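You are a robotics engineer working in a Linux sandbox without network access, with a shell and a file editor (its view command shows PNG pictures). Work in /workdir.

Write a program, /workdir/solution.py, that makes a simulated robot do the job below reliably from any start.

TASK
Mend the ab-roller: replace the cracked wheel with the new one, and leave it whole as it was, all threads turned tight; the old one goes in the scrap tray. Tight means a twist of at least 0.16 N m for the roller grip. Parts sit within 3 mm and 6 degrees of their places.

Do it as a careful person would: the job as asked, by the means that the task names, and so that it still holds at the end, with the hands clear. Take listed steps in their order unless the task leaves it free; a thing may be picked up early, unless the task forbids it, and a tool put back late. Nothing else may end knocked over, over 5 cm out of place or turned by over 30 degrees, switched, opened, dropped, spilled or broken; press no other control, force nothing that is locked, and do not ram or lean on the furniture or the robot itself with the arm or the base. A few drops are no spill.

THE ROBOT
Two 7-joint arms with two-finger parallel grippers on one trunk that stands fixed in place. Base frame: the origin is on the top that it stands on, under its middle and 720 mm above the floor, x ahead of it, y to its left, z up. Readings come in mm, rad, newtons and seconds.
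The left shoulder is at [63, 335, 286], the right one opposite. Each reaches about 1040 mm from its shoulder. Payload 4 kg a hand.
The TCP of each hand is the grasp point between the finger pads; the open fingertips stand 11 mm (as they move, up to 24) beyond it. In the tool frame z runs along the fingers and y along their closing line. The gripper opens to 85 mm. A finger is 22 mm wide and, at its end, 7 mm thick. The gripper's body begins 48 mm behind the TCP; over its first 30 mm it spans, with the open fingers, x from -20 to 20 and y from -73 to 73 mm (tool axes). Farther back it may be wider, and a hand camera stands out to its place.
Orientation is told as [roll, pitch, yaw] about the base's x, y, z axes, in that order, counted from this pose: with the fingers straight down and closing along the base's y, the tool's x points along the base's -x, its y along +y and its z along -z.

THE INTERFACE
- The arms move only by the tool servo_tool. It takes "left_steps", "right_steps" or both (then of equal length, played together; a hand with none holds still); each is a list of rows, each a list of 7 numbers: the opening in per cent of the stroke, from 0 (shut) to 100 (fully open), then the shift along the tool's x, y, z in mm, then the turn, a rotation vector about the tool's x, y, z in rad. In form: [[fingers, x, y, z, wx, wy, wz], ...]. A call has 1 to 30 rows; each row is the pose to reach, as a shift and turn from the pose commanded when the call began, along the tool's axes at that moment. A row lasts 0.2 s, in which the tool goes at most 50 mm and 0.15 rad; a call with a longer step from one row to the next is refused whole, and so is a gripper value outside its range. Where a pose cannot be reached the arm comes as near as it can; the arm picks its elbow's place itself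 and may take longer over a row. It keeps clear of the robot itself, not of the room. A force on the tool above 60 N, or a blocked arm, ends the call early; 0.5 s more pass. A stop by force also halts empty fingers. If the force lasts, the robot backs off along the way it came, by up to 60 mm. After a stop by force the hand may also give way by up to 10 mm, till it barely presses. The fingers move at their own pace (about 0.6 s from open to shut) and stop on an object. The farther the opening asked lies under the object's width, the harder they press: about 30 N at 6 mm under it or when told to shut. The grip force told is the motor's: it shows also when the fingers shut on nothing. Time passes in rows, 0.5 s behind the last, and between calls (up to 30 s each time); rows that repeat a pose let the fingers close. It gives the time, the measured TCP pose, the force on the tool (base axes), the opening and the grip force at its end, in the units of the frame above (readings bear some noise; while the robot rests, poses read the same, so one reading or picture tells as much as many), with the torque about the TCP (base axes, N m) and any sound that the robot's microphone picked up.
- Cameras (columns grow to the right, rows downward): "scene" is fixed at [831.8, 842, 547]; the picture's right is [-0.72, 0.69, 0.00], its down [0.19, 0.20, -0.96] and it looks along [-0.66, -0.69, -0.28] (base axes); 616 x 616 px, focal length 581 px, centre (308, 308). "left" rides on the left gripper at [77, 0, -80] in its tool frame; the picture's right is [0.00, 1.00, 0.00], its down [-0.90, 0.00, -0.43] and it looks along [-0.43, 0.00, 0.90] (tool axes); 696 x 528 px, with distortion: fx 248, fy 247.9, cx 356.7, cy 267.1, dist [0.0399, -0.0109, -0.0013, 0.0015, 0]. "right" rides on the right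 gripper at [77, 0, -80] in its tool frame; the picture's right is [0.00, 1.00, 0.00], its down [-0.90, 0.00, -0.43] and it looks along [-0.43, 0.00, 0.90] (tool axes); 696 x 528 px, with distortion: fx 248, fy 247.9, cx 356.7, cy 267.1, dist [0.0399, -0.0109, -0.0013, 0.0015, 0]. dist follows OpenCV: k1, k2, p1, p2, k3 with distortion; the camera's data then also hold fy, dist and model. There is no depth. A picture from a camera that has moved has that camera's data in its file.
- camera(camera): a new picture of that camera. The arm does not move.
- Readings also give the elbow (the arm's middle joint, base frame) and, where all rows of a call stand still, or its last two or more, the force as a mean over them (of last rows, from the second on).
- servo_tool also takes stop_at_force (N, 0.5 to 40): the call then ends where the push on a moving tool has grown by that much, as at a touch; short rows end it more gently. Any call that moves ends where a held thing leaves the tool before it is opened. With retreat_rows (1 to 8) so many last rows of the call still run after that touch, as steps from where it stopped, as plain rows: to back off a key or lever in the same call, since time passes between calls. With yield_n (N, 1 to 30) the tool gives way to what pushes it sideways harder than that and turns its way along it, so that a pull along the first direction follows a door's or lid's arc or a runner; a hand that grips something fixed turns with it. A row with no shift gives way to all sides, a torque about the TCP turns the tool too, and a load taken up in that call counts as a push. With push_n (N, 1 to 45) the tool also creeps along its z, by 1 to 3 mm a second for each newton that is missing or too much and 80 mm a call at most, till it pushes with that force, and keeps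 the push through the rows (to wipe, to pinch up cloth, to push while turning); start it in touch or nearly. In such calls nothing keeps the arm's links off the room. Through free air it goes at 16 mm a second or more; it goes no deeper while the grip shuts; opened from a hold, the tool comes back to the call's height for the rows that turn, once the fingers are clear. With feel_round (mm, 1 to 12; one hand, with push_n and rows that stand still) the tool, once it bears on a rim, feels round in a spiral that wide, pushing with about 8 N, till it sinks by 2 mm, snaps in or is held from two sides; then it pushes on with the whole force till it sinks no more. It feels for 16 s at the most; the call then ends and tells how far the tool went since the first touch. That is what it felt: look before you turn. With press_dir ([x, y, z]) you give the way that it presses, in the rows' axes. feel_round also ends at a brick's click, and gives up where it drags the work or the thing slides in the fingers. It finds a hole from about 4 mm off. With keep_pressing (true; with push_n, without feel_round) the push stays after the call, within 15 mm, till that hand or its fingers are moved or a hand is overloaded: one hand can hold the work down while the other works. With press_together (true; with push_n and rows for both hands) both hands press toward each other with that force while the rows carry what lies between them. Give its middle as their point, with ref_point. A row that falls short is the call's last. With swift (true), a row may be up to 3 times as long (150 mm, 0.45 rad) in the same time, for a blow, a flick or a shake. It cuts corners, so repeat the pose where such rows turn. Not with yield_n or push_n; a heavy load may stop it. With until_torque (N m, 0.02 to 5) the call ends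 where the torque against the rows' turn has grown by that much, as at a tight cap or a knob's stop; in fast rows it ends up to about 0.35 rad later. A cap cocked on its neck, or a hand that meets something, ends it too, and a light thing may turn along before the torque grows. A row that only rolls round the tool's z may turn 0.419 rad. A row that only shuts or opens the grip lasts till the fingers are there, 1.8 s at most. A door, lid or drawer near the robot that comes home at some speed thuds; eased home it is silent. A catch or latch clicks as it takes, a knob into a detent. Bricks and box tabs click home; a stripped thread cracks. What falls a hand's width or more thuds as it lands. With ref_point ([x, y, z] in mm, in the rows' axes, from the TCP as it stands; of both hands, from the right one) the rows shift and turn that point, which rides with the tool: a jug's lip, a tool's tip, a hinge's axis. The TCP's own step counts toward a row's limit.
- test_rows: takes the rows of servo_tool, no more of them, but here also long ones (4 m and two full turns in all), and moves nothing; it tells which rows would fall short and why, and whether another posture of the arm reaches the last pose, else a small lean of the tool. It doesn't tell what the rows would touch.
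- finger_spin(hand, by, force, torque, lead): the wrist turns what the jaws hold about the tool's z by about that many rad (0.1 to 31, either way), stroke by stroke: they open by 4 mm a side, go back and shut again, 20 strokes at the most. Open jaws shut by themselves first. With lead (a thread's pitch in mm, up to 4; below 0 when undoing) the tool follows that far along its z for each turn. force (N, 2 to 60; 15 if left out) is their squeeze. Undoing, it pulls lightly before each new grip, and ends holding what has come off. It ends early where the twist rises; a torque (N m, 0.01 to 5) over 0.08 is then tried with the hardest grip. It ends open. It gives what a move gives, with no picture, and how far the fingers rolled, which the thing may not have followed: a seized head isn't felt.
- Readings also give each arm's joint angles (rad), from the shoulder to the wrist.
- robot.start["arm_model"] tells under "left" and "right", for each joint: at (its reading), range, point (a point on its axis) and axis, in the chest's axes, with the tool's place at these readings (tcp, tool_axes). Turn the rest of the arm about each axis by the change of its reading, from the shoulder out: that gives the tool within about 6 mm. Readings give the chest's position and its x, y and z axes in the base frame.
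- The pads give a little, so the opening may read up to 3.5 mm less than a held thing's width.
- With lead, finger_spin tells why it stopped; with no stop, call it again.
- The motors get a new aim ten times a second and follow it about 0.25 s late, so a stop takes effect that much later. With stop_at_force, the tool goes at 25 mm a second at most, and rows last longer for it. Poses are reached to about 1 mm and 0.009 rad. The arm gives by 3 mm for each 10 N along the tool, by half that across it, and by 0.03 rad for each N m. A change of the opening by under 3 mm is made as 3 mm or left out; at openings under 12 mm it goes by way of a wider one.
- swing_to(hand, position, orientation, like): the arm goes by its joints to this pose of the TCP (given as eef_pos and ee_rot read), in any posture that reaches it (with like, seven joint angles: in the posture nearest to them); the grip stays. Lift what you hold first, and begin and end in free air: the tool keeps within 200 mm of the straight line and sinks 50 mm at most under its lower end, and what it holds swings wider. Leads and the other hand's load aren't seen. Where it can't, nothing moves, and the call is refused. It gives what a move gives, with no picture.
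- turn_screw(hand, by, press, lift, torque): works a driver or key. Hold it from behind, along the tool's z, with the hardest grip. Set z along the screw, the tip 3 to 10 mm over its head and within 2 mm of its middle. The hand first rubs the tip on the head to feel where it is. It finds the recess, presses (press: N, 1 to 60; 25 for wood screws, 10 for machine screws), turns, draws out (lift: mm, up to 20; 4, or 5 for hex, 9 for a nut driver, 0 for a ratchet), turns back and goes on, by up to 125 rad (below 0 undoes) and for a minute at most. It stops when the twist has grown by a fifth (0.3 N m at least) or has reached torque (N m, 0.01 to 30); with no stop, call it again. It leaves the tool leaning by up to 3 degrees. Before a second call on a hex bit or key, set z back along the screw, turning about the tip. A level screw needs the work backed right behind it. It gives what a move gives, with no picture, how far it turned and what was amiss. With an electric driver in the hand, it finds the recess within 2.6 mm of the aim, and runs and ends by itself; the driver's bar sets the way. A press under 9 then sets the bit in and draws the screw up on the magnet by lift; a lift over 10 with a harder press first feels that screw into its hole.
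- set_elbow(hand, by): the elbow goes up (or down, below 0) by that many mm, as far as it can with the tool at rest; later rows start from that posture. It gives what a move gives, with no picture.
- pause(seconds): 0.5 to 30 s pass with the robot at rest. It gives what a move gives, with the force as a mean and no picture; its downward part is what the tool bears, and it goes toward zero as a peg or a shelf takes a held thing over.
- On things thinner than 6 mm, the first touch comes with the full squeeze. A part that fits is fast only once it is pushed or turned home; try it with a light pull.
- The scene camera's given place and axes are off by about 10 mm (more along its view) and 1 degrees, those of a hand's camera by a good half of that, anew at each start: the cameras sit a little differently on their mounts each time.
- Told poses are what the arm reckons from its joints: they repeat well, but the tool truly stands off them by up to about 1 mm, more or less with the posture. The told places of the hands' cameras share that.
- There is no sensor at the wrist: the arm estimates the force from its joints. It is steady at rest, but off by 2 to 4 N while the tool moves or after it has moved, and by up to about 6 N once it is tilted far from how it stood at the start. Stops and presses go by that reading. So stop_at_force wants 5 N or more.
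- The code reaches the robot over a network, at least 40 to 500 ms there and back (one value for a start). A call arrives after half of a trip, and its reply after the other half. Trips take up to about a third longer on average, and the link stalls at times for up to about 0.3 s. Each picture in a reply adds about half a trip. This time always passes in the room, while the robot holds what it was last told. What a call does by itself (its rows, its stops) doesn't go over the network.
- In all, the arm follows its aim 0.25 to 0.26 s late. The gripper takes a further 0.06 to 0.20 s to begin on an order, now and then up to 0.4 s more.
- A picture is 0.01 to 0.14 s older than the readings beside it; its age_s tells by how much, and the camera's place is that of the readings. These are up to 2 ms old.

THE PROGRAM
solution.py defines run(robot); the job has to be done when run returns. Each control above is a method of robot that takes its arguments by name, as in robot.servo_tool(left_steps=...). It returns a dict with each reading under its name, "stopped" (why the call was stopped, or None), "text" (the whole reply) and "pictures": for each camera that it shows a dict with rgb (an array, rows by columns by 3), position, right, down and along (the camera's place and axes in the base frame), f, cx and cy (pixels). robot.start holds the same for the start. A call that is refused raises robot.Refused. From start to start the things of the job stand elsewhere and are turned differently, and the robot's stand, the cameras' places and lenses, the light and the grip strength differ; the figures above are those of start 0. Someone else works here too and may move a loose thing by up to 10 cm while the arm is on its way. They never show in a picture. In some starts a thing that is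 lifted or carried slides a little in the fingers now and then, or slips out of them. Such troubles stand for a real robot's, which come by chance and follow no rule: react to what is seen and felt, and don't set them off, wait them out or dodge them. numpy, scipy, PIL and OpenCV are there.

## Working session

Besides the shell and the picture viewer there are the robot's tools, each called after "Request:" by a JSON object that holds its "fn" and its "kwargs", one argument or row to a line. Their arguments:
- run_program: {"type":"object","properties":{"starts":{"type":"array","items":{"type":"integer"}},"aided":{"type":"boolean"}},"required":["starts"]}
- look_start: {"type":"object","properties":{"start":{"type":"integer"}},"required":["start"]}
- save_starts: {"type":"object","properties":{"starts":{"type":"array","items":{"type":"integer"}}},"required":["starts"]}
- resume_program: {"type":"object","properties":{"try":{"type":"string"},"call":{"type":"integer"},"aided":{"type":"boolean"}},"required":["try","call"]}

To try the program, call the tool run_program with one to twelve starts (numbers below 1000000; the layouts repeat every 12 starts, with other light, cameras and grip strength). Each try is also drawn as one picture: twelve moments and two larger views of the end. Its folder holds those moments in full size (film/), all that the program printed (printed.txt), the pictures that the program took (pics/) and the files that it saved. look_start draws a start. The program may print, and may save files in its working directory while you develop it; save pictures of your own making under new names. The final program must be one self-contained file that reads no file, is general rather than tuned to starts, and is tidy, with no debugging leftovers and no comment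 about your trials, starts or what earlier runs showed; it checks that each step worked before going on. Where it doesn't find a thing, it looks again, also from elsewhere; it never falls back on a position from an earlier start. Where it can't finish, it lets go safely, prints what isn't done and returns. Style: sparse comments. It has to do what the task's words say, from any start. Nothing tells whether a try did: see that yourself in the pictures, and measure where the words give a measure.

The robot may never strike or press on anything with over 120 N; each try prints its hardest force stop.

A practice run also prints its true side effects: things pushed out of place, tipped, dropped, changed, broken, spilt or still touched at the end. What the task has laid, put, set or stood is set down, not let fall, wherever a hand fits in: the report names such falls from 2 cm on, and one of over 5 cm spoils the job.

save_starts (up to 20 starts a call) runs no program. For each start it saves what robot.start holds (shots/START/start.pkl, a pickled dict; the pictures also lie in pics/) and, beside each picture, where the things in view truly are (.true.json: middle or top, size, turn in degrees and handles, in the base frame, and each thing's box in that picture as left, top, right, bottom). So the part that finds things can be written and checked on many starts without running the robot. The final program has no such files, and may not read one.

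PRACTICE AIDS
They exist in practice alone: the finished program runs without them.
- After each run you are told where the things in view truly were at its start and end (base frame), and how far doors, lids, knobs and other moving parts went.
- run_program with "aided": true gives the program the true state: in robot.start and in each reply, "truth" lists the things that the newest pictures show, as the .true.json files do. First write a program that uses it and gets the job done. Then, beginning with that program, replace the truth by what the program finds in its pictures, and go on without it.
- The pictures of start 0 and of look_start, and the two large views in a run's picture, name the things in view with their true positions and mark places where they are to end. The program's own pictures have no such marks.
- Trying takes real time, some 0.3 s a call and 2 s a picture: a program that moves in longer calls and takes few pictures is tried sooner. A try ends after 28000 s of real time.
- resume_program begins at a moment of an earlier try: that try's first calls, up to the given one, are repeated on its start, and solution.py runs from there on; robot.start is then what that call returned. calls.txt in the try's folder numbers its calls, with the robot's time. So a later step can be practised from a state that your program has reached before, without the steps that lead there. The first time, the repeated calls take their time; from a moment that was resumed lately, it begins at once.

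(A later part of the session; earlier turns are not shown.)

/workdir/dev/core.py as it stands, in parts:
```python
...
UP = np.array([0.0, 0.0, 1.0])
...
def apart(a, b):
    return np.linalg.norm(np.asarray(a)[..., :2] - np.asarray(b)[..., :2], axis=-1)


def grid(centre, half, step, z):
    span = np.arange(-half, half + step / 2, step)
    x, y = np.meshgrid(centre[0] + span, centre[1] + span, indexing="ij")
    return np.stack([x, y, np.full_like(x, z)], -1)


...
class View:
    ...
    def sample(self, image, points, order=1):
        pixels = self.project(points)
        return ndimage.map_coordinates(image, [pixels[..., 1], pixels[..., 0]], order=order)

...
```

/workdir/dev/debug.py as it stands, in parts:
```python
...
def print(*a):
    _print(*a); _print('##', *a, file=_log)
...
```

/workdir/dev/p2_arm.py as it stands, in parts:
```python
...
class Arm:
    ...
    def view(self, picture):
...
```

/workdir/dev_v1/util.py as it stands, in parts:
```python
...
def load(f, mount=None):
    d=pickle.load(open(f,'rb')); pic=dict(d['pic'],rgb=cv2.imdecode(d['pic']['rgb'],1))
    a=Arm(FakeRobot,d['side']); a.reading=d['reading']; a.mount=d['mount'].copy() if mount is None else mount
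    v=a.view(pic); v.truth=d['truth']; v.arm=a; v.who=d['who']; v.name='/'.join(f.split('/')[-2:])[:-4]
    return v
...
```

```bash
cd /workdir/dev; cat p3_job.py
```

```text
# ---------------------------------------------------------------- the job

LEANS = np.array([0, 0.1, 0.2, 0.28, 0.36, 0.44, 0.6, 0.8, 1.0, 1.2])
ROLLS = np.radians([0, 30, -30, 60, -60, 90, -90, 120, -120])
HOVER = 55.0
HALF_TURN = 3.1
TIGHT = 0.25


@dataclass(eq=False)
class Part:
    name: str
    kind: Kind
    foot: np.ndarray
    home: np.ndarray
    pinch: float
    axis: np.ndarray = field(default_factory=UP.copy)
    failed_grasps: list = field(default_factory=list)

    @property
    def middle(self):
        return self.foot + self.kind.height / 2 * self.axis

    @property
    def slack(self):
        """How far the part can slide down in the fingers unseen."""
        return 45 if self.kind is GRIP else 10

    @property
    def mounted(self):
        return apart(self.foot, self.home) < 6 and self.axis[2] > 0.99 and self.foot[2] < STUD_TOP + 4

    @property
    def standing(self):
        return self.foot[2] < 3 and self.axis[2] > 0.998


class Bench:
    """How far each point of the bench is from what lies on it (room) and from its edges (inland)."""
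    STEP = 5.0

    def __init__(self, views, axle):
        self.cells = grid(axle, 700, self.STEP, 0)
        bare = np.zeros(self.cells.shape[:2], bool)
        taken = bare.copy()
        for view in views:
            seen = (view.sample(view.clear, self.cells) > 0.99) & (apart(self.cells, view.camera()[0]) < 700)
            for radius, top in ((95, 195), (40, 305)):
                seen &= ~self.behind(view, axle, radius, top)
            plain = view.sample(view.bare, self.cells) > 0.5
            bare |= seen & plain
            taken |= seen & ~plain
        patches, _ = ndimage.label(ndimage.binary_opening(bare & ~taken, iterations=3))
        free = np.isin(patches, patches[(apart(self.cells, axle) < 330) & (patches > 0)]).astype(np.uint8)
        if not free.any():
            raise Retry("no free part of the bench was seen")
        top = cv2.fillConvexPoly(free.copy(), cv2.convexHull(cv2.findNonZero(free)), 1)
        self.room, self.inland = (self.STEP * ndimage.distance_transform_edt(m) for m in (free, top))

    def behind(self, view, axle, radius, top):
        origin = view.camera()[0]
        shares = np.linspace(0, top / origin[2], 16)[:, None, None, None]
        return apart(self.cells + shares * (origin - self.cells), axle).min(0) < radius

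    def room_at(self, points):
        index = (points[:, :2] - self.cells[0, 0, :2]) / self.STEP
        return ndimage.map_coordinates(self.room, index.T, order=1)


class Job:
    def __init__(self, robot):
        self.robot = robot
        self.arms = [Arm(robot, "left"), Arm(robot, "right")]
        self.axle = self.tray = self.bench = None
        self.parts = []
        self.new = self.cracked = self.sound = self.spacer = self.grip = None
        self.held = self.held_foot = self.held_axis = None
        self.lean = 0.0
        self.askew = False

    # ------------------------------------------------------------ finding things

    def roller_guesses(self):
        pictures = self.robot.start["pictures"]
        views = [View(pictures["scene"])] + [arm.view(pictures[arm.side]) for arm in self.arms]
        found = [c for view in views for c in roller_candidates(view)]
        yield from (foot for foot, _ in sorted(found, key=lambda c: -c[1])[:3])
        for arm, other in (self.arms, self.arms[::-1]):
            other.stand_aside()
            for bearing in (-1.1, 0.0, 1.1):
                view = arm.look_from(arm.outward(bearing, 320, 0))
                yield from (foot for foot, score in roller_candidates(view) if score > 0.5)

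    def find_roller(self):
        for guess in self.roller_guesses():
            self.arm, other = sorted(self.arms, key=lambda arm: abs(apart(guess, arm.shoulder) - 400))
            other.stand_aside()
            view = self.arm.look_from(guess)
            for foot, score in roller_candidates(view):
                pose = fit(view, WHEEL, foot, freedoms=3, reach=10)
                if score > 0.4 and pose and abs(pose[0][2] - foot[2]) < 28:
                    return foot
        raise GiveUp("the ab-roller was not found")

    def lookouts(self):
        bearings = self.arm.bearing(self.axle) + np.array([-1.2, -0.6, 0.6, 1.2])
        places = [self.arm.outward(b, 310, LOOKOUT) for b in bearings if abs(b) < 1.8]
        return [p for p in places if self.arm.reaches(p, tool_axes(0))] + [self.axle]

    def get_ready(self):
        self.axle = self.find_roller()
        for arm in sorted(self.arms, key=lambda arm: abs(apart(self.axle, arm.shoulder) - 400)):
            if not arm.reaches(at(self.axle, 350), tool_axes(0)):
                continue
            if arm is not self.arm:
                self.arm.stand_aside()
            self.arm = arm
            views = [arm.look_from(place) for place in self.lookouts()]
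            close = []
            for roll in (np.pi / 2, 0, -np.pi / 2):
                arm.travel(at(self.axle, 330), self.upright(roll), 330)
                close.append(arm.look())
            arm.mount, self.axle = calibrate(views + close, self.axle)
            self.bench = Bench(views, self.axle)
            self.list_parts(close + views)
            if self.plan_grasp(self.new, self.new.home) and self.plan_grasp(self.cracked, self.tray):
                return
        raise GiveUp("neither arm reaches the roller, the new wheel and the tray")

    def list_parts(self, views):
        trays = [tray for tray in map(find_tray, views) if tray is not None]
        wheels = [(score, pose[0]) for view in views
                  for foot, score in candidates(view, WHEEL, grid(self.axle, 600, FINE, 0), 0.7)
                  if (pose := fit(view, WHEEL, foot))]
        if not trays or not wheels:
            raise Retry("the scrap tray or the new wheel was not found")
        self.tray = np.median(trays, axis=0)
        seats = [at(self.axle, LOWEST_SEAT + z) for z in np.cumsum([0, WHEEL.height, WHEEL.height, SPACER.height])]
        self.new = Part("new wheel", WHEEL, max(wheels, key=lambda w: w[0])[1], seats[0], 33)
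        self.cracked = Part("cracked wheel", WHEEL, seats[0], seats[0], 33)
        self.sound = Part("sound wheel", WHEEL, seats[1], seats[1], 28)
        self.spacer = Part("spacer", SPACER, seats[2], seats[2], 11)
        self.grip = Part("grip", GRIP, seats[3], seats[3], 66)
        self.parts = [self.new, self.cracked, self.sound, self.spacer, self.grip]

    def resting_points(self, part, half):
        """Where the part may stand: on the bench, in the tray, on a wheel or on the axle."""
        feet = grid(part.middle, half, FINE, 0).reshape(-1, 3)
        feet[apart(feet, self.tray) < TRAY_HALF, 2] = TRAY_FLOOR
        layers = [feet[apart(feet, self.axle) > 40]]
        if part.kind is not WHEEL:
            layers += [feet[apart(feet, p.foot) < RIM_RADIUS] * [1, 1, 0] + (p.foot[2] + 18) * UP
                       for p in self.parts if p.kind is WHEEL]
        return np.vstack([part.home + np.outer(np.arange(0, STUD_TOP - part.home[2], 4), UP)] + layers)

    def poses_of(self, part, view, half, finder=sightings):
        others = [p.middle for p in self.parts if p is not part and p.kind is part.kind]
        for foot, axis in finder(view, part.kind, self.resting_points(part, half)):
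            if all(np.linalg.norm(foot + part.kind.height / 2 * axis - other) > 28 for other in others):
                yield foot, axis

    def sight(self, part, view, half=130):
        """Update the part's pose from the view; false if it doesn't show near the last one."""
        pose = next(self.poses_of(part, view, half), None)
        dbg('sight', part.name, pose)
        if pose:
            part.foot, part.axis = pose
        return pose is not None

    def review(self, views):
        """Follow the standing parts that someone has moved."""
        for part in self.parts:
            if part.standing:
                poses = (pose for view in views for pose in self.poses_of(part, view, 130, upright_parts))
                part.foot, part.axis = next(poses, (part.foot, part.axis))

    def search(self, part):
        last = part.middle
        for place in [last] + sorted(self.lookouts(), key=lambda p: apart(p, last)):
            view = self.arm.look_from(place)
            part.foot = at(place, 0)
            for part.foot, part.axis in islice(self.poses_of(part, view, 450), 3):
                if self.sight(part, self.arm.look_from(part.middle, self.safe_height()), 60):
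                    return
        raise GiveUp(f"the {part.name} was not found")

    def locate_tray(self):
        for place in [self.tray] + sorted(self.lookouts(), key=lambda p: apart(p, self.tray)):
            tray = find_tray(self.arm.look_from(place))
            dbg('tray', tray)
            if tray is not None:
                self.tray = tray
                return
        if self.held is None:
            raise Retry("the scrap tray was not found")

    # ------------------------------------------------------------ planning

    def upright(self, roll=0.0):
        return tool_axes(self.arm.bearing(self.axle) + roll)

    def obstacles(self, but):
        """Upright cylinders as rows of x, y, bottom, top and radius."""
        rows = [(*MAST[:2], 0, 130, 100), (*MAST[:2], 0, 900, 40),
                (*self.axle[:2], 0, 65, 50), (*self.axle[:2], 0, STUD_TOP, 22)]
        rows += [(*arm.shoulder[:2], 0, 350, 60) for arm in self.arms]
        rows += [(*p.foot, p.foot[2] + p.kind.height, p.kind.radius) for p in self.parts
                 if p is not but and not (but is self.new and p.mounted)]
        return np.array(rows)

    def safe_height(self):
        tops = [p.foot[2] + p.kind.height for p in self.parts if p is not self.held]
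        below = FINGERTIP if self.held is None else np.linalg.norm(self.held_foot) + self.held.slack
        return max(tops + [STUD_TOP]) + below + 20

    def hand_for(self, part, foot, lean, axis=UP):
        """The cost and the axes of the roomiest way to hold the part in that pose, or None."""
        arm, solids = self.arm, self.obstacles(part)
        solids = solids[apart(solids, foot) > 10]
        bearing = arm.bearing(foot)
        rolls = ROLLS if axis[2] > 0.5 else wrap(np.arctan2(axis[1], axis[0]) - bearing + np.array([0, np.pi]))
        options = []
        for roll in rolls[abs(rolls) < 2.7]:
            axes = tipping(UP, axis) @ tool_axes(bearing + roll, lean)
            position = foot + part.pinch * axis - PINCH * axes[:, 2]
            if not arm.reaches(position, axes) or not arm.reaches(at(position, 300), axes):
                continue
            centres, radii = position + HAND_SPHERES[:, :3] @ axes.T, HAND_SPHERES[:, 3]
            across = apart(centres[:, None], solids) - solids[:, 4]
            above = np.maximum(solids[:, 2] - centres[:, 2:], centres[:, 2:] - solids[:, 3])
            gaps = np.hypot(across.clip(0), above.clip(0)).min(1) - radii
            gaps[4:] = np.minimum(gaps, centres[:, 2] - radii)[4:]
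            if gaps[2:].min() < -5:
                continue
            unknown = (radii - self.bench.room_at(centres)).clip(0) * (foot[2] < 50)
            unknown *= np.where(centres[:, 0] < arm.shoulder[0], 2.0, 0.3 * (part.kind is not WHEEL))
            cost = 4 * max(0, 25 - gaps.min()) + unknown.max() + 4 * abs(roll) + 120 * (1 + axes[2, 2])
            cost += sum(150 * (axes[:, 1] @ closing) ** 8 for closing in part.failed_grasps)
            options.append((cost, axes))
        return min(options, key=lambda o: o[0], default=None)

    def plan_grasp(self, part, goal):
        """The hand's lean and axes that suit both where the part is and where it goes, or None."""
        options = []
        leans = LEANS[(LEANS < 0.7) | (part.axis[2] < 0.5)]
        for lean in np.unique([leans, -leans]):
            here = self.hand_for(part, part.foot, lean, part.axis)
            there = (60 * lean ** 2,) if goal is None else self.hand_for(part, goal, lean)
            if here and there:
                options.append((here[0] + there[0] + 40 * abs(lean), lean, here[1]))
        return min(options, key=lambda o: o[0])[1:] if options else None

    def best_spot(self, part):
        """A place on the bench for the part that leaves room for larger ones still to come off."""
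        cells, solids = self.bench.cells, self.obstacles(part)
        gaps = apart(cells[..., None, :], solids) - solids[:, 4]
        headroom = np.minimum(gaps[..., solids[:, 3] > 60].min(-1), apart(cells, self.axle) - WHEEL.radius)
        room = np.min([self.bench.room, gaps.min(-1) - 5, headroom - 15], axis=0)
        distance = apart(cells, self.arm.shoulder)
        awkward = 0.4 * np.maximum(310 - distance, distance - 560).clip(0) + 0.05 * apart(cells, self.axle)
        awkward -= 0.15 * np.minimum(self.bench.inland, 200)
        waiting = [p for p in (self.sound, self.grip) if p.mounted and self.cracked.mounted]
        for each in waiting + [part]:
            size = max(each.kind.radius, 40)
            score = np.minimum(np.minimum(room, headroom - 40) - size, 50) + 2 * np.minimum(room - size, 12) - awkward
            order = np.argsort(-np.where(room >= size, score, -np.inf), axis=None)[:(room >= size).sum()]
            spots = cells.reshape(-1, 3)[order[::1 + len(order) // 500]]
            leans = {0.0, self.lean if each is self.held else 0.0}
            spot = next((s for s in spots if all(self.hand_for(each, s, lean) for lean in leans)), None)
            if spot is None:
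                raise GiveUp(f"there is no room on the bench for the {each.name}")
            dbg('spot', each.name, spot, room[apart(cells, spot) < 1] - size)
            if each is part:
                break
            room = np.minimum(room, apart(cells, spot) - each.kind.radius - 15)
        return spot

    def check_room(self, part):
        """Make sure that the part's place on the bench is still free."""
        for _ in range(3):
            spot = self.best_spot(part)
            view = self.arm.look_from(spot)
            cells = grid(spot, 90, 5, 0)
            if view.sample(view.bare, cells[apart(cells, spot) < max(part.kind.radius, 40)]).mean() > 0.96:
                return
            views = [self.arm.look_from(place) for place in self.lookouts()] + [view]
            self.bench = Bench(views, self.axle)
            self.review(views)
        raise Retry(f"no free place for the {part.name} was seen")

    # ------------------------------------------------------------ handling

    def back_off(self):
        self.arm.go(self.arm.position - HOVER * self.arm.axes[:, 2])

    def reach_round(self, part, goal):
        """Bring the open fingers round the part; false if it turns out to be elsewhere."""
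        def position():
            return part.foot + (part.pinch + 8 * abs(self.lean)) * part.axis - PINCH * axes[:, 2]

        def stays():
            before = part.foot
            if part.mounted or self.sight(part, arm.look()):
                return np.linalg.norm(part.foot - before) < 7
            self.back_off()
            self.search(part)
            return False

        arm, plan = self.arm, self.plan_grasp(part, goal)
        if plan is None:
            raise GiveUp(f"the hand cannot get at the {part.name}")
        self.lean, axes = plan
        dbg('plan', part.name, self.lean, axes[:, 0], axes[:, 2])
        arm.opening = part.kind.held_width + 20
        arm.travel(position() - HOVER * axes[:, 2], axes, self.safe_height())
        if not stays():
            return False
        blocked = arm.feel(position(), axes, step=5) and np.linalg.norm(arm.position - position()) > 3.5
        if not stays():
            if arm.position[2] < STUD_TOP:
                self.back_off()
            return False
        if blocked:
            part.failed_grasps.append(axes[:, 1])
            raise Retry(f"the fingers met something on the way to the {part.name}")
        return True

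    def clasp(self, part):
        arm = self.arm
        arm.fingers(0)
        if abs(arm.width - part.kind.held_width) > 2.2:
            part.failed_grasps.append(arm.axes[:, 1])
            raise Retry(f"the fingers did not get the {part.name}")
        part.failed_grasps.clear()
        self.held = part
        self.held_foot = (part.foot - arm.position) @ arm.axes * [1, 0, 1]
        self.held_axis = unit(part.axis @ arm.axes * [1, 0, 1])

    def holds(self):
        return self.held is not None and abs(self.arm.width - self.held.kind.held_width) < 4

    def check_hold(self):
        arm, part = self.arm, self.held
        part.foot, part.axis = arm.position + arm.axes @ self.held_foot, arm.axes @ self.held_axis
        if not self.holds():
            raise Retry(f"the {part.name} slipped from the fingers")

    def take(self, part, goal=None):
        if self.held is None and part is self.grip and part.mounted:
            self.unscrew()
        elif self.held is None:
            if not any(self.reach_round(part, goal) for _ in range(6)):
                raise Retry(f"the {part.name} does not stay put")
            if part.mounted:
                self.refine_home(part)
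            self.askew = self.lean != 0 or not (part.standing or part.mounted)
            self.clasp(part)
        self.lift()

    def refine_home(self, part):
        """Measure the seat from close by, just as the part will be seen when it comes back."""
        wheel = self.sound if part is self.spacer else part
        pose = fit(self.arm.look(), WHEEL, wheel.home, freedoms=3)
        dbg('home', part.name, pose, self.axle)
        if pose and np.linalg.norm(pose[0] - wheel.home) < 3:
            part.foot = part.home = pose[0] + (part.home[2] - wheel.home[2]) * UP
            self.new.home = self.cracked.home

    def lift(self):
        arm, part = self.arm, self.held
        self.check_hold()
        size = part.kind.radius if part.axis[2] > 0.5 else part.kind.height / 2
        overhang = WHEEL.radius + size + 10 - apart(part.middle, self.axle)
        if part.mounted:
            if arm.feel(arm.position + (STUD_TOP + 8 - part.foot[2]) * UP, force=14, step=5):
                self.release()
                raise Retry(f"the {part.name} did not come off the axle")
        elif overhang > 0 and part.foot[2] < LOWEST_SEAT and any(p.mounted for p in self.parts):
            arm.go(arm.position + 5 * UP)
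            arm.feel(arm.position + overhang * unit(at(part.middle - self.axle, 0)), force=10)
        arm.go(at(arm.position, self.safe_height()))
        self.check_hold()

    def inspect_hold(self, foot):
        """Measure how a wheel sits in the fingers; under a small part, check that no wheel is in the way."""
        arm, part = self.arm, self.held
        self.check_hold()
        view = arm.look()
        if part.kind is WHEEL:
            pose = fit(view, WHEEL, part.foot, part.axis, freedoms=5, reach=16)
            if not pose:
                raise Retry(f"the {part.name} does not show in the fingers")
            dbg('hold', part.name, self.held_foot, (pose[0] - arm.position) @ arm.axes - self.held_foot, (pose[1] @ arm.axes - self.held_axis) * 57.3)
            self.held_foot, self.held_axis = (pose[0] - arm.position) @ arm.axes, pose[1] @ arm.axes
        elif foot[2] == 0 and view.sample(view.orange, grid(foot, 30, 5, RIM_HEIGHT)).mean() > 0.1:
            self.review([view])
            raise Retry(f"a wheel lies where the {part.name} was to go")

    def carry(self, foot, clearance, axes=None):
        """Bring the held part over that place; returns the tool's pose that stands it there."""
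        def pose():
            level = tipping(axes @ self.held_axis, UP) @ axes
            return foot - level @ self.held_foot, level

        if axes is None:
            choice = self.hand_for(self.held, foot, self.lean)
            if choice is None:
                raise Retry(f"the hand cannot bring the {self.held.name} there")
            axes = choice[1]
        self.arm.travel(pose()[0] + clearance * UP, pose()[1], self.safe_height())
        self.inspect_hold(foot)
        self.arm.go(pose()[0] + (clearance - 10) * UP, pose()[1])
        return pose()

    def lower(self, position, axes, force=6.0):
        """Lower the held part until it bears; returns how far above the pose that was."""
        touched = self.arm.feel(position - 10 * UP, axes, force)
        self.check_hold()
        if not touched:
            raise Retry(f"the {self.held.name} found nothing to rest on")
        return self.arm.position[2] - position[2]

    def release(self):
        self.check_hold()
        self.arm.fingers(self.held.kind.held_width + 20)
        self.held = None
        self.back_off()

    def set_down(self, spot):
        part = self.held
        if self.lower(*self.carry(spot, HOVER)) > part.slack:
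            raise Retry(f"something is in the way of the {part.name}")
        self.release()
        if not self.sight(part, self.arm.look()):
            self.search(part)

    def recover(self):
        """Get the hand clear; if it has lost what it held, find that again."""
        arm, part = self.arm, self.held
        if self.holds():
            return
        self.held = None
        arm.fingers(min(STROKE, max(arm.width + 5, 55)))
        if arm.position[2] < STUD_TOP + GRIP.height:
            self.back_off()
        if part is not None:
            part.foot = at(arm.position, 0)
            self.search(part)

    # ------------------------------------------------------------ the thread

    def comes_free(self):
        """Pull lightly on the grip; if the thread holds, ease off again."""
        arm = self.arm
        height = arm.position[2]
        arm.play([[0, 0, -3.5, 0, 0, 0]] * 3)
        if arm.position[2] - height > 1.8:
            return True
        arm.play([[0, 0, 3.5, 0, 0, 0]])
        return False

    def open_grip(self):
        """Open the fingers round the grip; returns the twist that they had on it."""
        before = self.arm.read("moment")[2]
        self.arm.fingers(GRIP.held_width + 12)
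        self.held = None
        return before - self.arm.read("moment")[2]

    def clasp_grip(self, roll):
        """Take hold of the mounted grip with the wrist wound up by that roll."""
        arm, grip, axes = self.arm, self.grip, self.upright(roll)
        position = at(grip.home, grip.foot[2] + grip.pinch + PINCH)
        if apart(arm.position, position) < 5 and arm.position[2] < position[2] + 40:
            arm.roll(wrap(arm.heading - arm.bearing(self.axle)) - roll)
            arm.go(position, axes)
        else:
            arm.opening = GRIP.held_width + 20
            arm.travel(position + HOVER * UP, axes, self.safe_height())
            if arm.feel(position, axes, step=5):
                raise Retry("the fingers met something on the way to the grip")
        self.lean, self.askew = 0.0, False
        self.clasp(grip)

    def unscrew(self):
        grip = self.grip
        for _ in range(16):
            self.clasp_grip(-HALF_TURN / 2)
            self.arm.roll(-HALF_TURN, -0.7 * PITCH)
            if self.comes_free():
                return
            self.open_grip()
            grip.foot = at(grip.home, min(grip.foot[2] + PITCH / 2, grip.home[2] + TURNS * PITCH))
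        raise GiveUp("the grip does not come off its thread")

    def start_thread(self):
        arm, grip = self.arm, self.grip
        start = grip.home + TURNS * PITCH * UP
        if self.lower(*self.carry(start, HOVER, self.upright(HALF_TURN / 2))) > 1.6:
            arm.feel_in()
        arm.play([[0, 0, 1.5, 0, 0, 0]])
        arm.roll(HALF_TURN, PITCH / 2, step=0.2)
        self.check_hold()
        if self.comes_free():
            raise Retry("the grip's thread did not take")
        self.open_grip()
        grip.foot = start - PITCH / 2 * UP

    def tighten(self):
        """Turn the grip on until it has borne the twist twice running."""
        arm, grip = self.arm, self.grip
        twists = [0.0]
        for _ in range(24):
            self.clasp_grip(HALF_TURN / 2)
            if arm.read("finger_force") > 32:
                arm.fingers(arm.width - 6)  # the pads then slip before the thread is overloaded
            before = arm.axes
            arm.roll(HALF_TURN - 0.4, PITCH / 2, step=0.3, until_torque=0.4)
            arm.roll(0.4, step=0.15)
            sunk = PITCH * np.linalg.norm(turn_between(before, arm.axes)) / (2 * np.pi)
            grip.foot = at(grip.home, max(grip.foot[2] - sunk, grip.home[2]))
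            twists.append(self.open_grip())
            dbg('twist', round(twists[-1], 2), grip.foot)
            if min(twists[-2:]) > TIGHT:
                return
        raise GiveUp("the grip does not get tight")

    # ------------------------------------------------------------ the steps

    def put_aside(self, part):
        if self.held is None:
            if part.standing:
                return
            self.check_room(part)
        self.take(part)
        self.set_down(self.best_spot(part))
        if not part.standing:
            raise Retry(f"the {part.name} does not stand on the bench")

    def scrap(self, part):
        def in_tray():
            self.locate_tray()
            return self.held is None and apart(part.foot, self.tray) < 28 and part.axis[2] > 0.99

        if in_tray():
            return
        self.take(part, self.tray)
        self.set_down(self.tray)
        if not in_tray():
            raise Retry(f"the {part.name} does not lie in the tray")

    def fetch(self, part):
        """Take the part; a small one that had to be taken askew is stood up and taken anew."""
        for _ in range(3):
            self.take(part, part.home if part.kind is WHEEL else None)
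            if part.kind is WHEEL or not self.askew:
                return
            self.set_down(self.best_spot(part))
        raise Retry(f"the {part.name} cannot be taken squarely")

    def seated(self, part):
        view = self.arm.look_from(self.axle, self.safe_height())
        pose = fit(view, part.kind, part.home, freedoms=5 if part.kind is WHEEL else 2)
        dbg('seated', part.name, pose and (pose[0] - part.home, pose[1] * 57.3))
        return bool(pose) and np.linalg.norm(pose[0] - part.home) < 3.5 and pose[1][2] > 0.997

    def mount(self, part):
        arm = self.arm
        if self.held is None and part.mounted and self.seated(part):
            return
        self.fetch(part)
        position, axes = self.carry(part.home, STUD_TOP - part.home[2] + 30)
        for _ in range(3):
            if self.lower(position, axes, 7) < 3.5:
                break
            arm.feel_in()
            position = at(arm.position, position[2])
        if arm.position[2] - position[2] > part.slack:
            raise Retry(f"the {part.name} does not go down the axle")
        self.release()
        part.foot, part.axis = part.home, UP
        if not self.seated(part):
            self.search(part)
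            raise Retry(f"the {part.name} does not sit in its place")

    def screw_on(self, grip):
        if self.held or not grip.mounted:
            self.fetch(grip)
            self.start_thread()
        self.tighten()
        if grip.foot[2] > grip.home[2] + PITCH:
            self.unscrew()
            raise Retry("the grip went tight too early")
        self.back_off()

    def attempt(self, step, *parts):
        for tries in range(6):
            try:
                if tries:
                    self.recover()
                return step(*parts)
            except (Retry, self.robot.Refused) as trouble:
                print("Trouble:", trouble)
        raise GiveUp("too many tries")

    def mend(self):
        self.attempt(self.get_ready)
        dbg('ready', self.arm.side, self.axle, self.arm.mount, self.tray, self.new.foot)
        for part in (self.grip, self.spacer, self.sound):
            self.attempt(self.put_aside, part)
        self.attempt(self.scrap, self.cracked)
        for part in (self.new, self.sound, self.spacer):
            self.attempt(self.mount, part)
        self.attempt(self.screw_on, self.grip)
        self.arm.look_from(self.axle)


def run(robot):
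    job = Job(robot)
    try:
        job.mend()
        print("Done.")
    except GiveUp as trouble:
        print("Not done:", trouble)
```

```bash
cd /workdir/dev; cat debug.py; cat x_drop.py; cat sum.py; cat drops.py; cat util.py; cat ov.py
```

```text
# ---- development hooks
import pickle as _pk, sys as _sys, time as _time
np.set_printoptions(suppress=True, precision=2, linewidth=200)
_n = [0]
def _tr(r):
    return [(t['name'][:7], [int(v) for v in t['centre']], int(t['yaw']), t['tilt']) for t in r.get('truth', []) if 'centre' in t and t['name'] in ('wheel', 'white spacer', 'roller grip', 'cracked wheel', 'scrap tray')]
def _who():
    f, out = _sys._getframe(2), []
    while f and f.f_code.co_name != 'run':
        if f.f_code.co_name not in ('follow', 'attempt', '<lambda>', 'mend'): out.append(f.f_code.co_name)
        f = f.f_back
    return '>'.join(out[::-1][-4:])
_log = open('log.txt', 'w', buffering=1)
_print = print
def print(*a):
    _print(*a); _print('##', *a, file=_log)
def dbg(*a):
    _print('  #', *a, file=_log)
def _look(self):
    r = self.robot.camera(camera=self.side)
    pic = r['pictures'][self.side]
    _n[0] += 1
    small = dict(pic, rgb=cv2.imencode('.png', pic['rgb'])[1])
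    w = _who()
    _pk.dump(dict(pic=small, side=self.side, reading={k: v for k, v in self.reading.items() if k.startswith(self.side + '_')}, mount=self.mount.copy(), truth=r.get('truth'), who=w), open(f'v{_n[0]:03d}.pkl', 'wb'))
    _print(f'LOOK {_n[0]}', w, _tr(r), file=_log)
    return self.view(pic)
Arm.look = _look
_play = Arm.play
def _play2(self, rows, **o):
    out = _play(self, rows, **o)
    r = self.reading
    extra = [l[:150] for l in r['text'].split('\n') if not l.startswith(('left_', 'right_', 'chest', 'time', 'right joints', 'left joints'))]
    extra = ['TOUCH' if 'as much as was asked' in l else l for l in extra]
    _print(r['time'], _who(), self.position, 'F', self.read('force'), 'Mz', self.read('moment')[2], 'w', self.width, self.read('finger_force'), 'q', self.read('joint angles').round(1), 'e', self.read('elbow').astype(int), extra or '', file=_log)
    return out
Arm.play = _play2
_re = Arm.raise_elbow
def _re2(self):
    r0 = self.reading; out = _re(self); r = self.reading
    if r is not r0:
        extra = [l[:150] for l in r['text'].split('\n') if not l.startswith(('left_', 'right_', 'chest', 'time', 'right joints', 'left joints'))]
        _print('ELBOW', round(r['time'] - r0['time'], 1), _who(), np.array(r0[self.side + '_elbow']).astype(int), self.read('elbow').astype(int), self.position - r0[self.side + '_eef_pos'], self.read('joint angles').round(1), extra, file=_log)
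    return out
Arm.raise_elbow = _re2

# ---- emulated slips
SALT, CHANCE, NAMES, MOST = 1, 0.25, ('grip', 'spacer', 'new wheel', 'sound wheel', 'cracked wheel'), 4
_job = []
_init = Job.__init__
def _init2(self, robot):
    _init(self, robot); _job.append(self)
    self._rng = np.random.default_rng([SALT, int(robot.start['pictures']['scene']['rgb'].sum())]); self._drops = 0
Job.__init__ = _init2
def _play3(self, rows, **o):
    j = _job[0]; w = _who()
    if j.held and j.held.name in NAMES and not o and len(rows) > 2 and ('lift>go' in w or 'carry>travel' in w) and j._drops < MOST and j._rng.random() < CHANCE:
        j._drops += 1
        k = j._rng.integers(0, len(rows))
        rows = (list(rows) + [rows[-1]] * 3)[:k + 3]
        self.reading = self.robot.servo_tool(**{f'{self.side}_steps': [[0 if i < k else 70, *map(float, r)] for i, r in enumerate(rows)]})
        _play2(self, [np.zeros(6)] * 3)
        _print('DROP', j.held.name, w, self.position, file=_log)
        return 'the held thing left the tool'
    return _play2(self, rows, **o)
Arm.play = _play3
import sys,re,glob,numpy as np
for d in sorted(glob.glob(sys.argv[1]+'*'),key=lambda s:(s.split('_')[0],int(s.split('start')[1]))):
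    L=open(d+'/log.txt').read().split('\n')
    e=np.array([m.group(1).split() for l in L if (m:=re.search(r' e \[([^]]*)\]',l))],float)
    F=np.array([m.group(1).split() for l in L if (m:=re.search(r' F \[([^]]*)\]',l))],float)
    tw=[l.split()[2] for l in L if '# twist' in l]
    ff=max(float(m.group(1)) for l in L if (m:=re.search(r' w \S+ (\S+) q',l)))
    leans=[l.split('[')[0].split()[-1] for l in L if '# plan' in l]
    print(d[5:],'elbow x',e[:,0].min(),'z',e[:,2].min(),'F',np.linalg.norm(F,axis=1).max().round(),'grip',ff,'tw',len(tw),tw[-3:],'feel',sum('feel_in' in l for l in L),'oor',sum('out of reach' in l for l in L),'leans',' '.join(x.replace('-0.0','0') for x in leans),[l[3:60] for l in L if l.startswith('## ') and 'Done' not in l])
import sys,re,glob
N={'grip':'roller ','spacer':'white s','new':'wheel','sound':'wheel','cracked':'cracked'}
for d in sorted(glob.glob(sys.argv[1]+'*')):
    L=open(d+'/log.txt').read().split('\n')
    for i,l in enumerate(L):
        if l.startswith('DROP'):
            nm=N[l.split()[1]]; look=next((x for x in L[i:] if x.startswith('LOOK')),'LOOK 0 []')
            tr=[t[1:] for t in eval(look[look.index('['):]) if t[0]==nm]
            if nm=='wheel' and len(tr)==2: tr=tr[l.split()[1]=='sound']
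            sg=next((x for x in L[i:] if '# sight' in x),'')
            print(d[5:],'L',i+1,'v',look.split()[1],l.split()[1],re.sub(r'\.\d*','',l[l.index('['):]),'->',tr,re.sub(r'array|[() ]','',sg[sg.find('(') if '(' in sg else 0:]))
import sys,pickle,glob,os; sys.path.insert(0,'/workdir/dev')
from core import *
import core
np.set_printoptions(suppress=True, precision=2, linewidth=200)
class FakeRobot:
    start=pickle.load(open('/workdir/shots/0/start.pkl','rb'))
    Refused=RuntimeError
def load(f, mount=None):
    d=pickle.load(open(f,'rb')); pic=dict(d['pic'],rgb=cv2.imdecode(d['pic']['rgb'],1))
    a=Arm(FakeRobot,d['side']); a.reading=d['reading']; a.mount=d['mount'].copy() if mount is None else mount
    v=a.view(pic); v.truth=d['truth']; v.arm=a; v.who=d['who']; v.name='/'.join(f.split('/')[-2:])[:-4]
    return v
def tile(ims,cols=4,scale=0.6,out='/tmp/z.png',names=None):
    L=[]
    for k,im in enumerate(ims):
        if im.ndim==2: im=np.dstack([im]*3)
        if im.dtype!=np.uint8: im=np.clip(im*255,0,255).astype(np.uint8)
        im=cv2.resize(np.ascontiguousarray(im[...,::-1]),None,fx=scale,fy=scale,interpolation=cv2.INTER_AREA if scale<1 else cv2.INTER_CUBIC)
        if names: cv2.putText(im,names[k],(3,14),0,0.45,(0,255,255),1)
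        L.append(im)
    H=max(i.shape[0] for i in L); W=max(i.shape[1] for i in L); rows=(len(L)+cols-1)//cols
    S=np.zeros((H*rows,W*min(cols,len(L)),3),np.uint8)
    for k,i in enumerate(L): S[H*(k//cols):H*(k//cols)+i.shape[0],W*(k%cols):W*(k%cols)+i.shape[1]]=i
    cv2.imwrite(out,S)
def masks(v):
    return np.dstack([np.maximum(v.orange,v.red),v.orange*0.6,0*v.red])+v.bare[...,None]*0.5+(1-v.clear)[...,None]*[0,0,0.6]+v.black[...,None]*[0,0.25,0]
if __name__=='__main__':
    V=[load(f) for f in sys.argv[3:]]
    tile([v.picture['rgb'] for v in V],int(sys.argv[1]),float(sys.argv[2]),names=[v.name for v in V])
from util import *
def overlay(v,kind,f,a=UP,src=None,half=(90,110),zoom=2):
    pts,out=outline(v,kind,f,a); c=v.project(pts).mean(0).astype(int); x0,y0=max(c[0]-half[0],0),max(c[1]-half[1],0)
    src=v.picture['rgb'] if src is None else np.dstack([src*255]*3).astype(np.uint8)
    im=cv2.resize(src[y0:y0+2*half[1],x0:x0+2*half[0]],None,fx=zoom,fy=zoom,interpolation=cv2.INTER_NEAREST)
    for q,col in ((pts-kind.band*out,(0,255,0)),(pts+kind.band*out,(255,0,255))):
        for p in v.project(q): cv2.circle(im,(int((p[0]-x0+.5)*zoom),int((p[1]-y0+.5)*zoom)),2,col,-1)
    return im
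def true_foot(v,name,k=0):
    t=[t for t in v.truth if t['name']==name and 'centre' in t][k]
    return np.array(t['centre'],float)-{'roller grip':50,'white spacer':6}.get(name,18)*UP
```

```bash
cd /workdir; ls runs | tail -14; grep LOOK runs/018_start4/log.txt | cut -c1-60; cat dev/t_col.py dev/t_spot.py; python3 - <<'E'
import pickle,numpy as np
s=pickle.load(open('/workdir/shots/0/start.pkl','rb'))
print(np.round(s['arm_model']['left']['range'],2).tolist())
E
```

```text
017_start5
017_start6
018_start14
018_start15
018_start16
018_start23
018_start4
018_start6
019_start0
019_start1
019_start11
019_start2
019_start3
019_start9
LOOK 1 get_ready>find_roller>look_from [('wheel', [310, -249
LOOK 2 get_ready>look_from [('wheel', [310, -249, 18], 149, 
LOOK 3 get_ready>look_from [('wheel', [310, -249, 18], 149, 
LOOK 4 get_ready>look_from [('wheel', [310, -249, 18], 149, 
LOOK 5 get_ready [('wheel', [310, -249, 18], 149, 0), ('whee
LOOK 6 get_ready [('wheel', [310, -249, 18], 149, 0), ('whee
LOOK 7 get_ready [('wheel', [310, -249, 18], 149, 0), ('whee
LOOK 8 put_aside>check_room>look_from [('wheel', [310, -249,
LOOK 9 put_aside>set_down>carry>inspect_hold [('wheel', [310
LOOK 10 put_aside>set_down [('wheel', [310, -249, 18], 149, 
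LOOK 11 put_aside>check_room>look_from [('wheel', [310, -249
LOOK 12 put_aside>take>refine_home [('wheel', [310, -249, 18
LOOK 13 recover>search>look_from [('wheel', [310, -249, 18],
LOOK 14 recover>search>look_from [('wheel', [310, -249, 18],
LOOK 15 put_aside>check_room>look_from [('wheel', [310, -249
LOOK 16 put_aside>take>refine_home [('wheel', [310, -249, 18
LOOK 17 put_aside>set_down>carry>inspect_hold [('wheel', [31
LOOK 18 put_aside>set_down [('wheel', [310, -249, 18], 149, 
LOOK 19 scrap>in_tray>locate_tray>look_from [('wheel', [310,
LOOK 20 scrap>take>refine_home [('wheel', [310, -249, 18], 1
LOOK 21 scrap>set_down>carry>inspect_hold [('wheel', [310, -
LOOK 22 scrap>set_down [('wheel', [310, -249, 18], 149, 0), 
LOOK 23 scrap>in_tray>locate_tray>look_from [('wheel', [310,
LOOK 24 take><genexpr>>reach_round>stays [('wheel', [310, -2
LOOK 25 take><genexpr>>reach_round>stays [('wheel', [310, -2
LOOK 26 mount>carry>inspect_hold [('wheel', [150, -20, 253],
LOOK 27 mount>seated>look_from [('wheel', [150, -20, 130], 1
LOOK 28 take><genexpr>>reach_round>stays [('wheel', [150, -2
LOOK 29 take><genexpr>>reach_round>stays [('wheel', [150, -2
LOOK 30 mount>carry>inspect_hold [('wheel', [150, -20, 130],
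LOOK 31 mount>seated>look_from [('wheel', [150, -20, 130], 1
LOOK 32 take><genexpr>>reach_round>stays [('wheel', [150, -2
LOOK 33 take><genexpr>>reach_round>stays [('wheel', [150, -2
LOOK 34 mount>carry>inspect_hold [('wheel', [150, -20, 130],
LOOK 35 mount>seated>look_from [('wheel', [150, -20, 130], 1
LOOK 36 take><genexpr>>reach_round>stays [('wheel', [150, -2
LOOK 37 take><genexpr>>reach_round>stays [('wheel', [150, -2
LOOK 38 screw_on>start_thread>carry>inspect_hold [('wheel', 
LOOK 39 look_from [('wheel', [150, -20, 130], 141, 0), ('whe
import sys,pickle,json,time; sys.path.insert(0,'dev')
from p1_vision import *
np.set_printoptions(suppress=True, precision=2, linewidth=200)
for s in range(32):
    d=pickle.load(open(f'shots/{s}/start.pkl','rb')); T=json.load(open(f'shots/{s}/pics/000_scene.true.json'))['things']
    out=[]
    for cam in ('scene','right'):
        v=View(d['pictures'][cam]); T=json.load(open(f'shots/{s}/pics/000_{cam}.true.json'))['things']
        tint=(cv2.GaussianBlur(v.picture['rgb'].astype(np.float32),(0,0),0.7).mean((0,1))/v.rgb.mean((0,1)))
        o=f'{cam} {tint.round()}'
        for t in T:
            if t['name']=='wheel' and t['centre'][2]<50 and 'box' in t:
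                l,u,r,b=t['box']; p=v.rgb[max(u,0):b,max(l,0):r].reshape(-1,3); sat=(p[:,0]-p[:,2])/p[:,0]; m=(sat>0.35)&(p[:,0]>0.6); p=p[m]
                if len(p)>20: o+=f' hue {np.percentile((p[:,1]-p[:,2])/(p[:,0]-p[:,2]),[10,90])} sat {np.percentile(sat[m],[20])}'
        out.append(o)
    print(s,' | '.join(out))
from t_bench import *
core.dbg=print
def job_for(run):
    V,im=bench_img(run)
    j=Job(FakeRobot); j.arm=[a for a in j.arms if a.side==V[0].arm.side][0]
    tr={t['name']:t for t in V[-1].truth if 'centre' in t}
    j.axle=at(tr['roller grip']['centre'],148); j.bench=Bench(V,j.axle); j.list_parts(V)
    return j
if __name__=='__main__':
    import time
    for r in sys.argv[1:]:
        j=job_for(r); t=time.time(); print(r); j.best_spot(j.spacer); print(time.time()-t)
[[-3.05, 3.05], [-2.2, 2.2], [-3.05, 3.05], [0.03, 2.53], [-3.05, 3.05], [-2.04, 2.04], [-3.05, 3.05]]
```

```bash
cd /workdir; python3 dev/util.py 3 0.75 runs/018_start4/v00{2,4}.pkl runs/018_start4/v016.pkl runs/018_start4/v020.pkl runs/018_start14/v002.pkl runs/018_start14/v017.pkl
```

```text
(no output)
```

View /tmp/z.png

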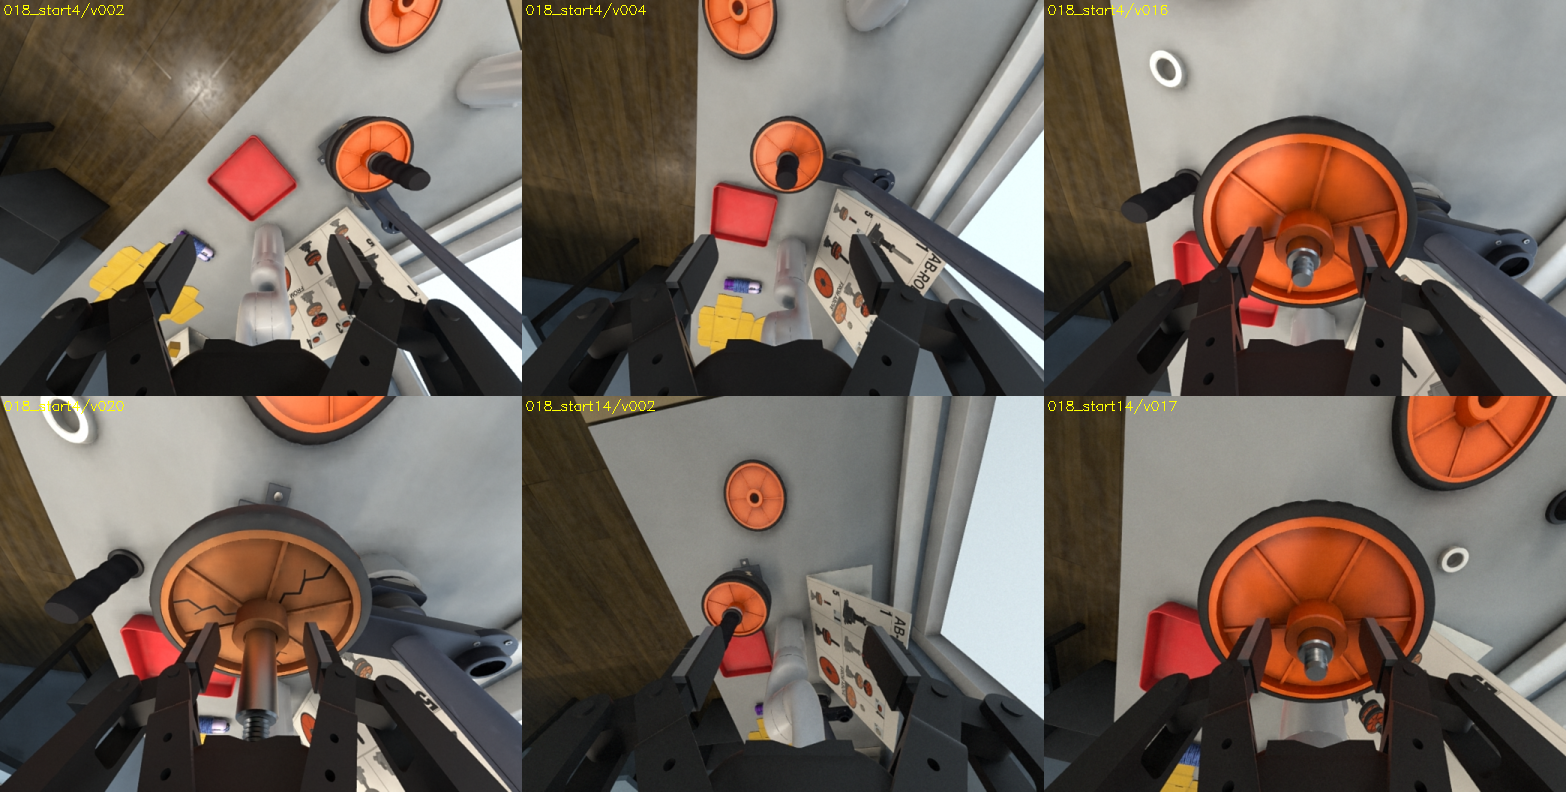

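```bash
cd /workdir; cp -r dev dev_v2; cat > dev/t_crack.py <<'E'
from util import *
def crack_share(view, foot):
    cells = grid(foot, 60, 0.5, foot[2] + 15)
    red = view.sample(view.rgb[..., 0], cells)
    around = ndimage.grey_closing(red, size=9)
    orange = ndimage.binary_closing(view.sample(view.orange, cells) > 0.5, np.ones((9, 9)))
    web = orange & (abs(apart(cells, foot) - 42) < 13) & (view.sample(view.clear, cells) > 0.99)
    return (red < 0.55 * around)[web].mean(), (red < 0.45 * around)[web].mean(), web.sum()/4
R={}
for f in sorted(glob.glob('runs/01[0-9]*/v*.pkl')):
    d=pickle.load(open(f,'rb'))
    if not d.get('truth') or not (d['who'].endswith('refine_home') or 'seated' in d['who']): continue
    v=load(f)
    T=[t for t in v.truth if t['name'] in('wheel','cracked wheel') and 'centre' in t and t['centre'][2]>100]
    if not T: continue
    t=max(T,key=lambda t:t['centre'][2])
    R.setdefault((t['name'],'seated' in d['who']),[]).append(crack_share(v,np.array(t['centre'])-18*UP))
np.set_printoptions(precision=4)
for k,r in R.items():
    r=np.array(r); print(k,len(r),r.min(0),np.median(r,0),r.max(0))
E
python3 dev/t_crack.py
```

```text
Traceback (most recent call last):
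  File "/workdir/dev/t_crack.py", line 12, in <module>
    if not d.get('truth') or not (d['who'].endswith('refine_home') or 'seated' in d['who']): continue
                                  ~^^^^^^^
KeyError: 'who'
```

```bash
cd /workdir; sed -i "s/if not d.get('truth') or not/if not d.get('truth') or 'who' not in d or not/" dev/t_crack.py; python3 dev/t_crack.py
```

```text
('wheel', False) 53 [   0.    0. 4154.] [   0.      0.   4339.75] [   0.0002    0.     4588.5   ]
('cracked wheel', False) 26 [   0.0087    0.0002 4902.75  ] [   0.0143    0.0052 5069.5   ] [   0.0215    0.0144 5238.25  ]
('wheel', True) 39 [   0.      0.   6176.75] [   0.      0.   6342.75] [   0.0001    0.     6850.    ]
```

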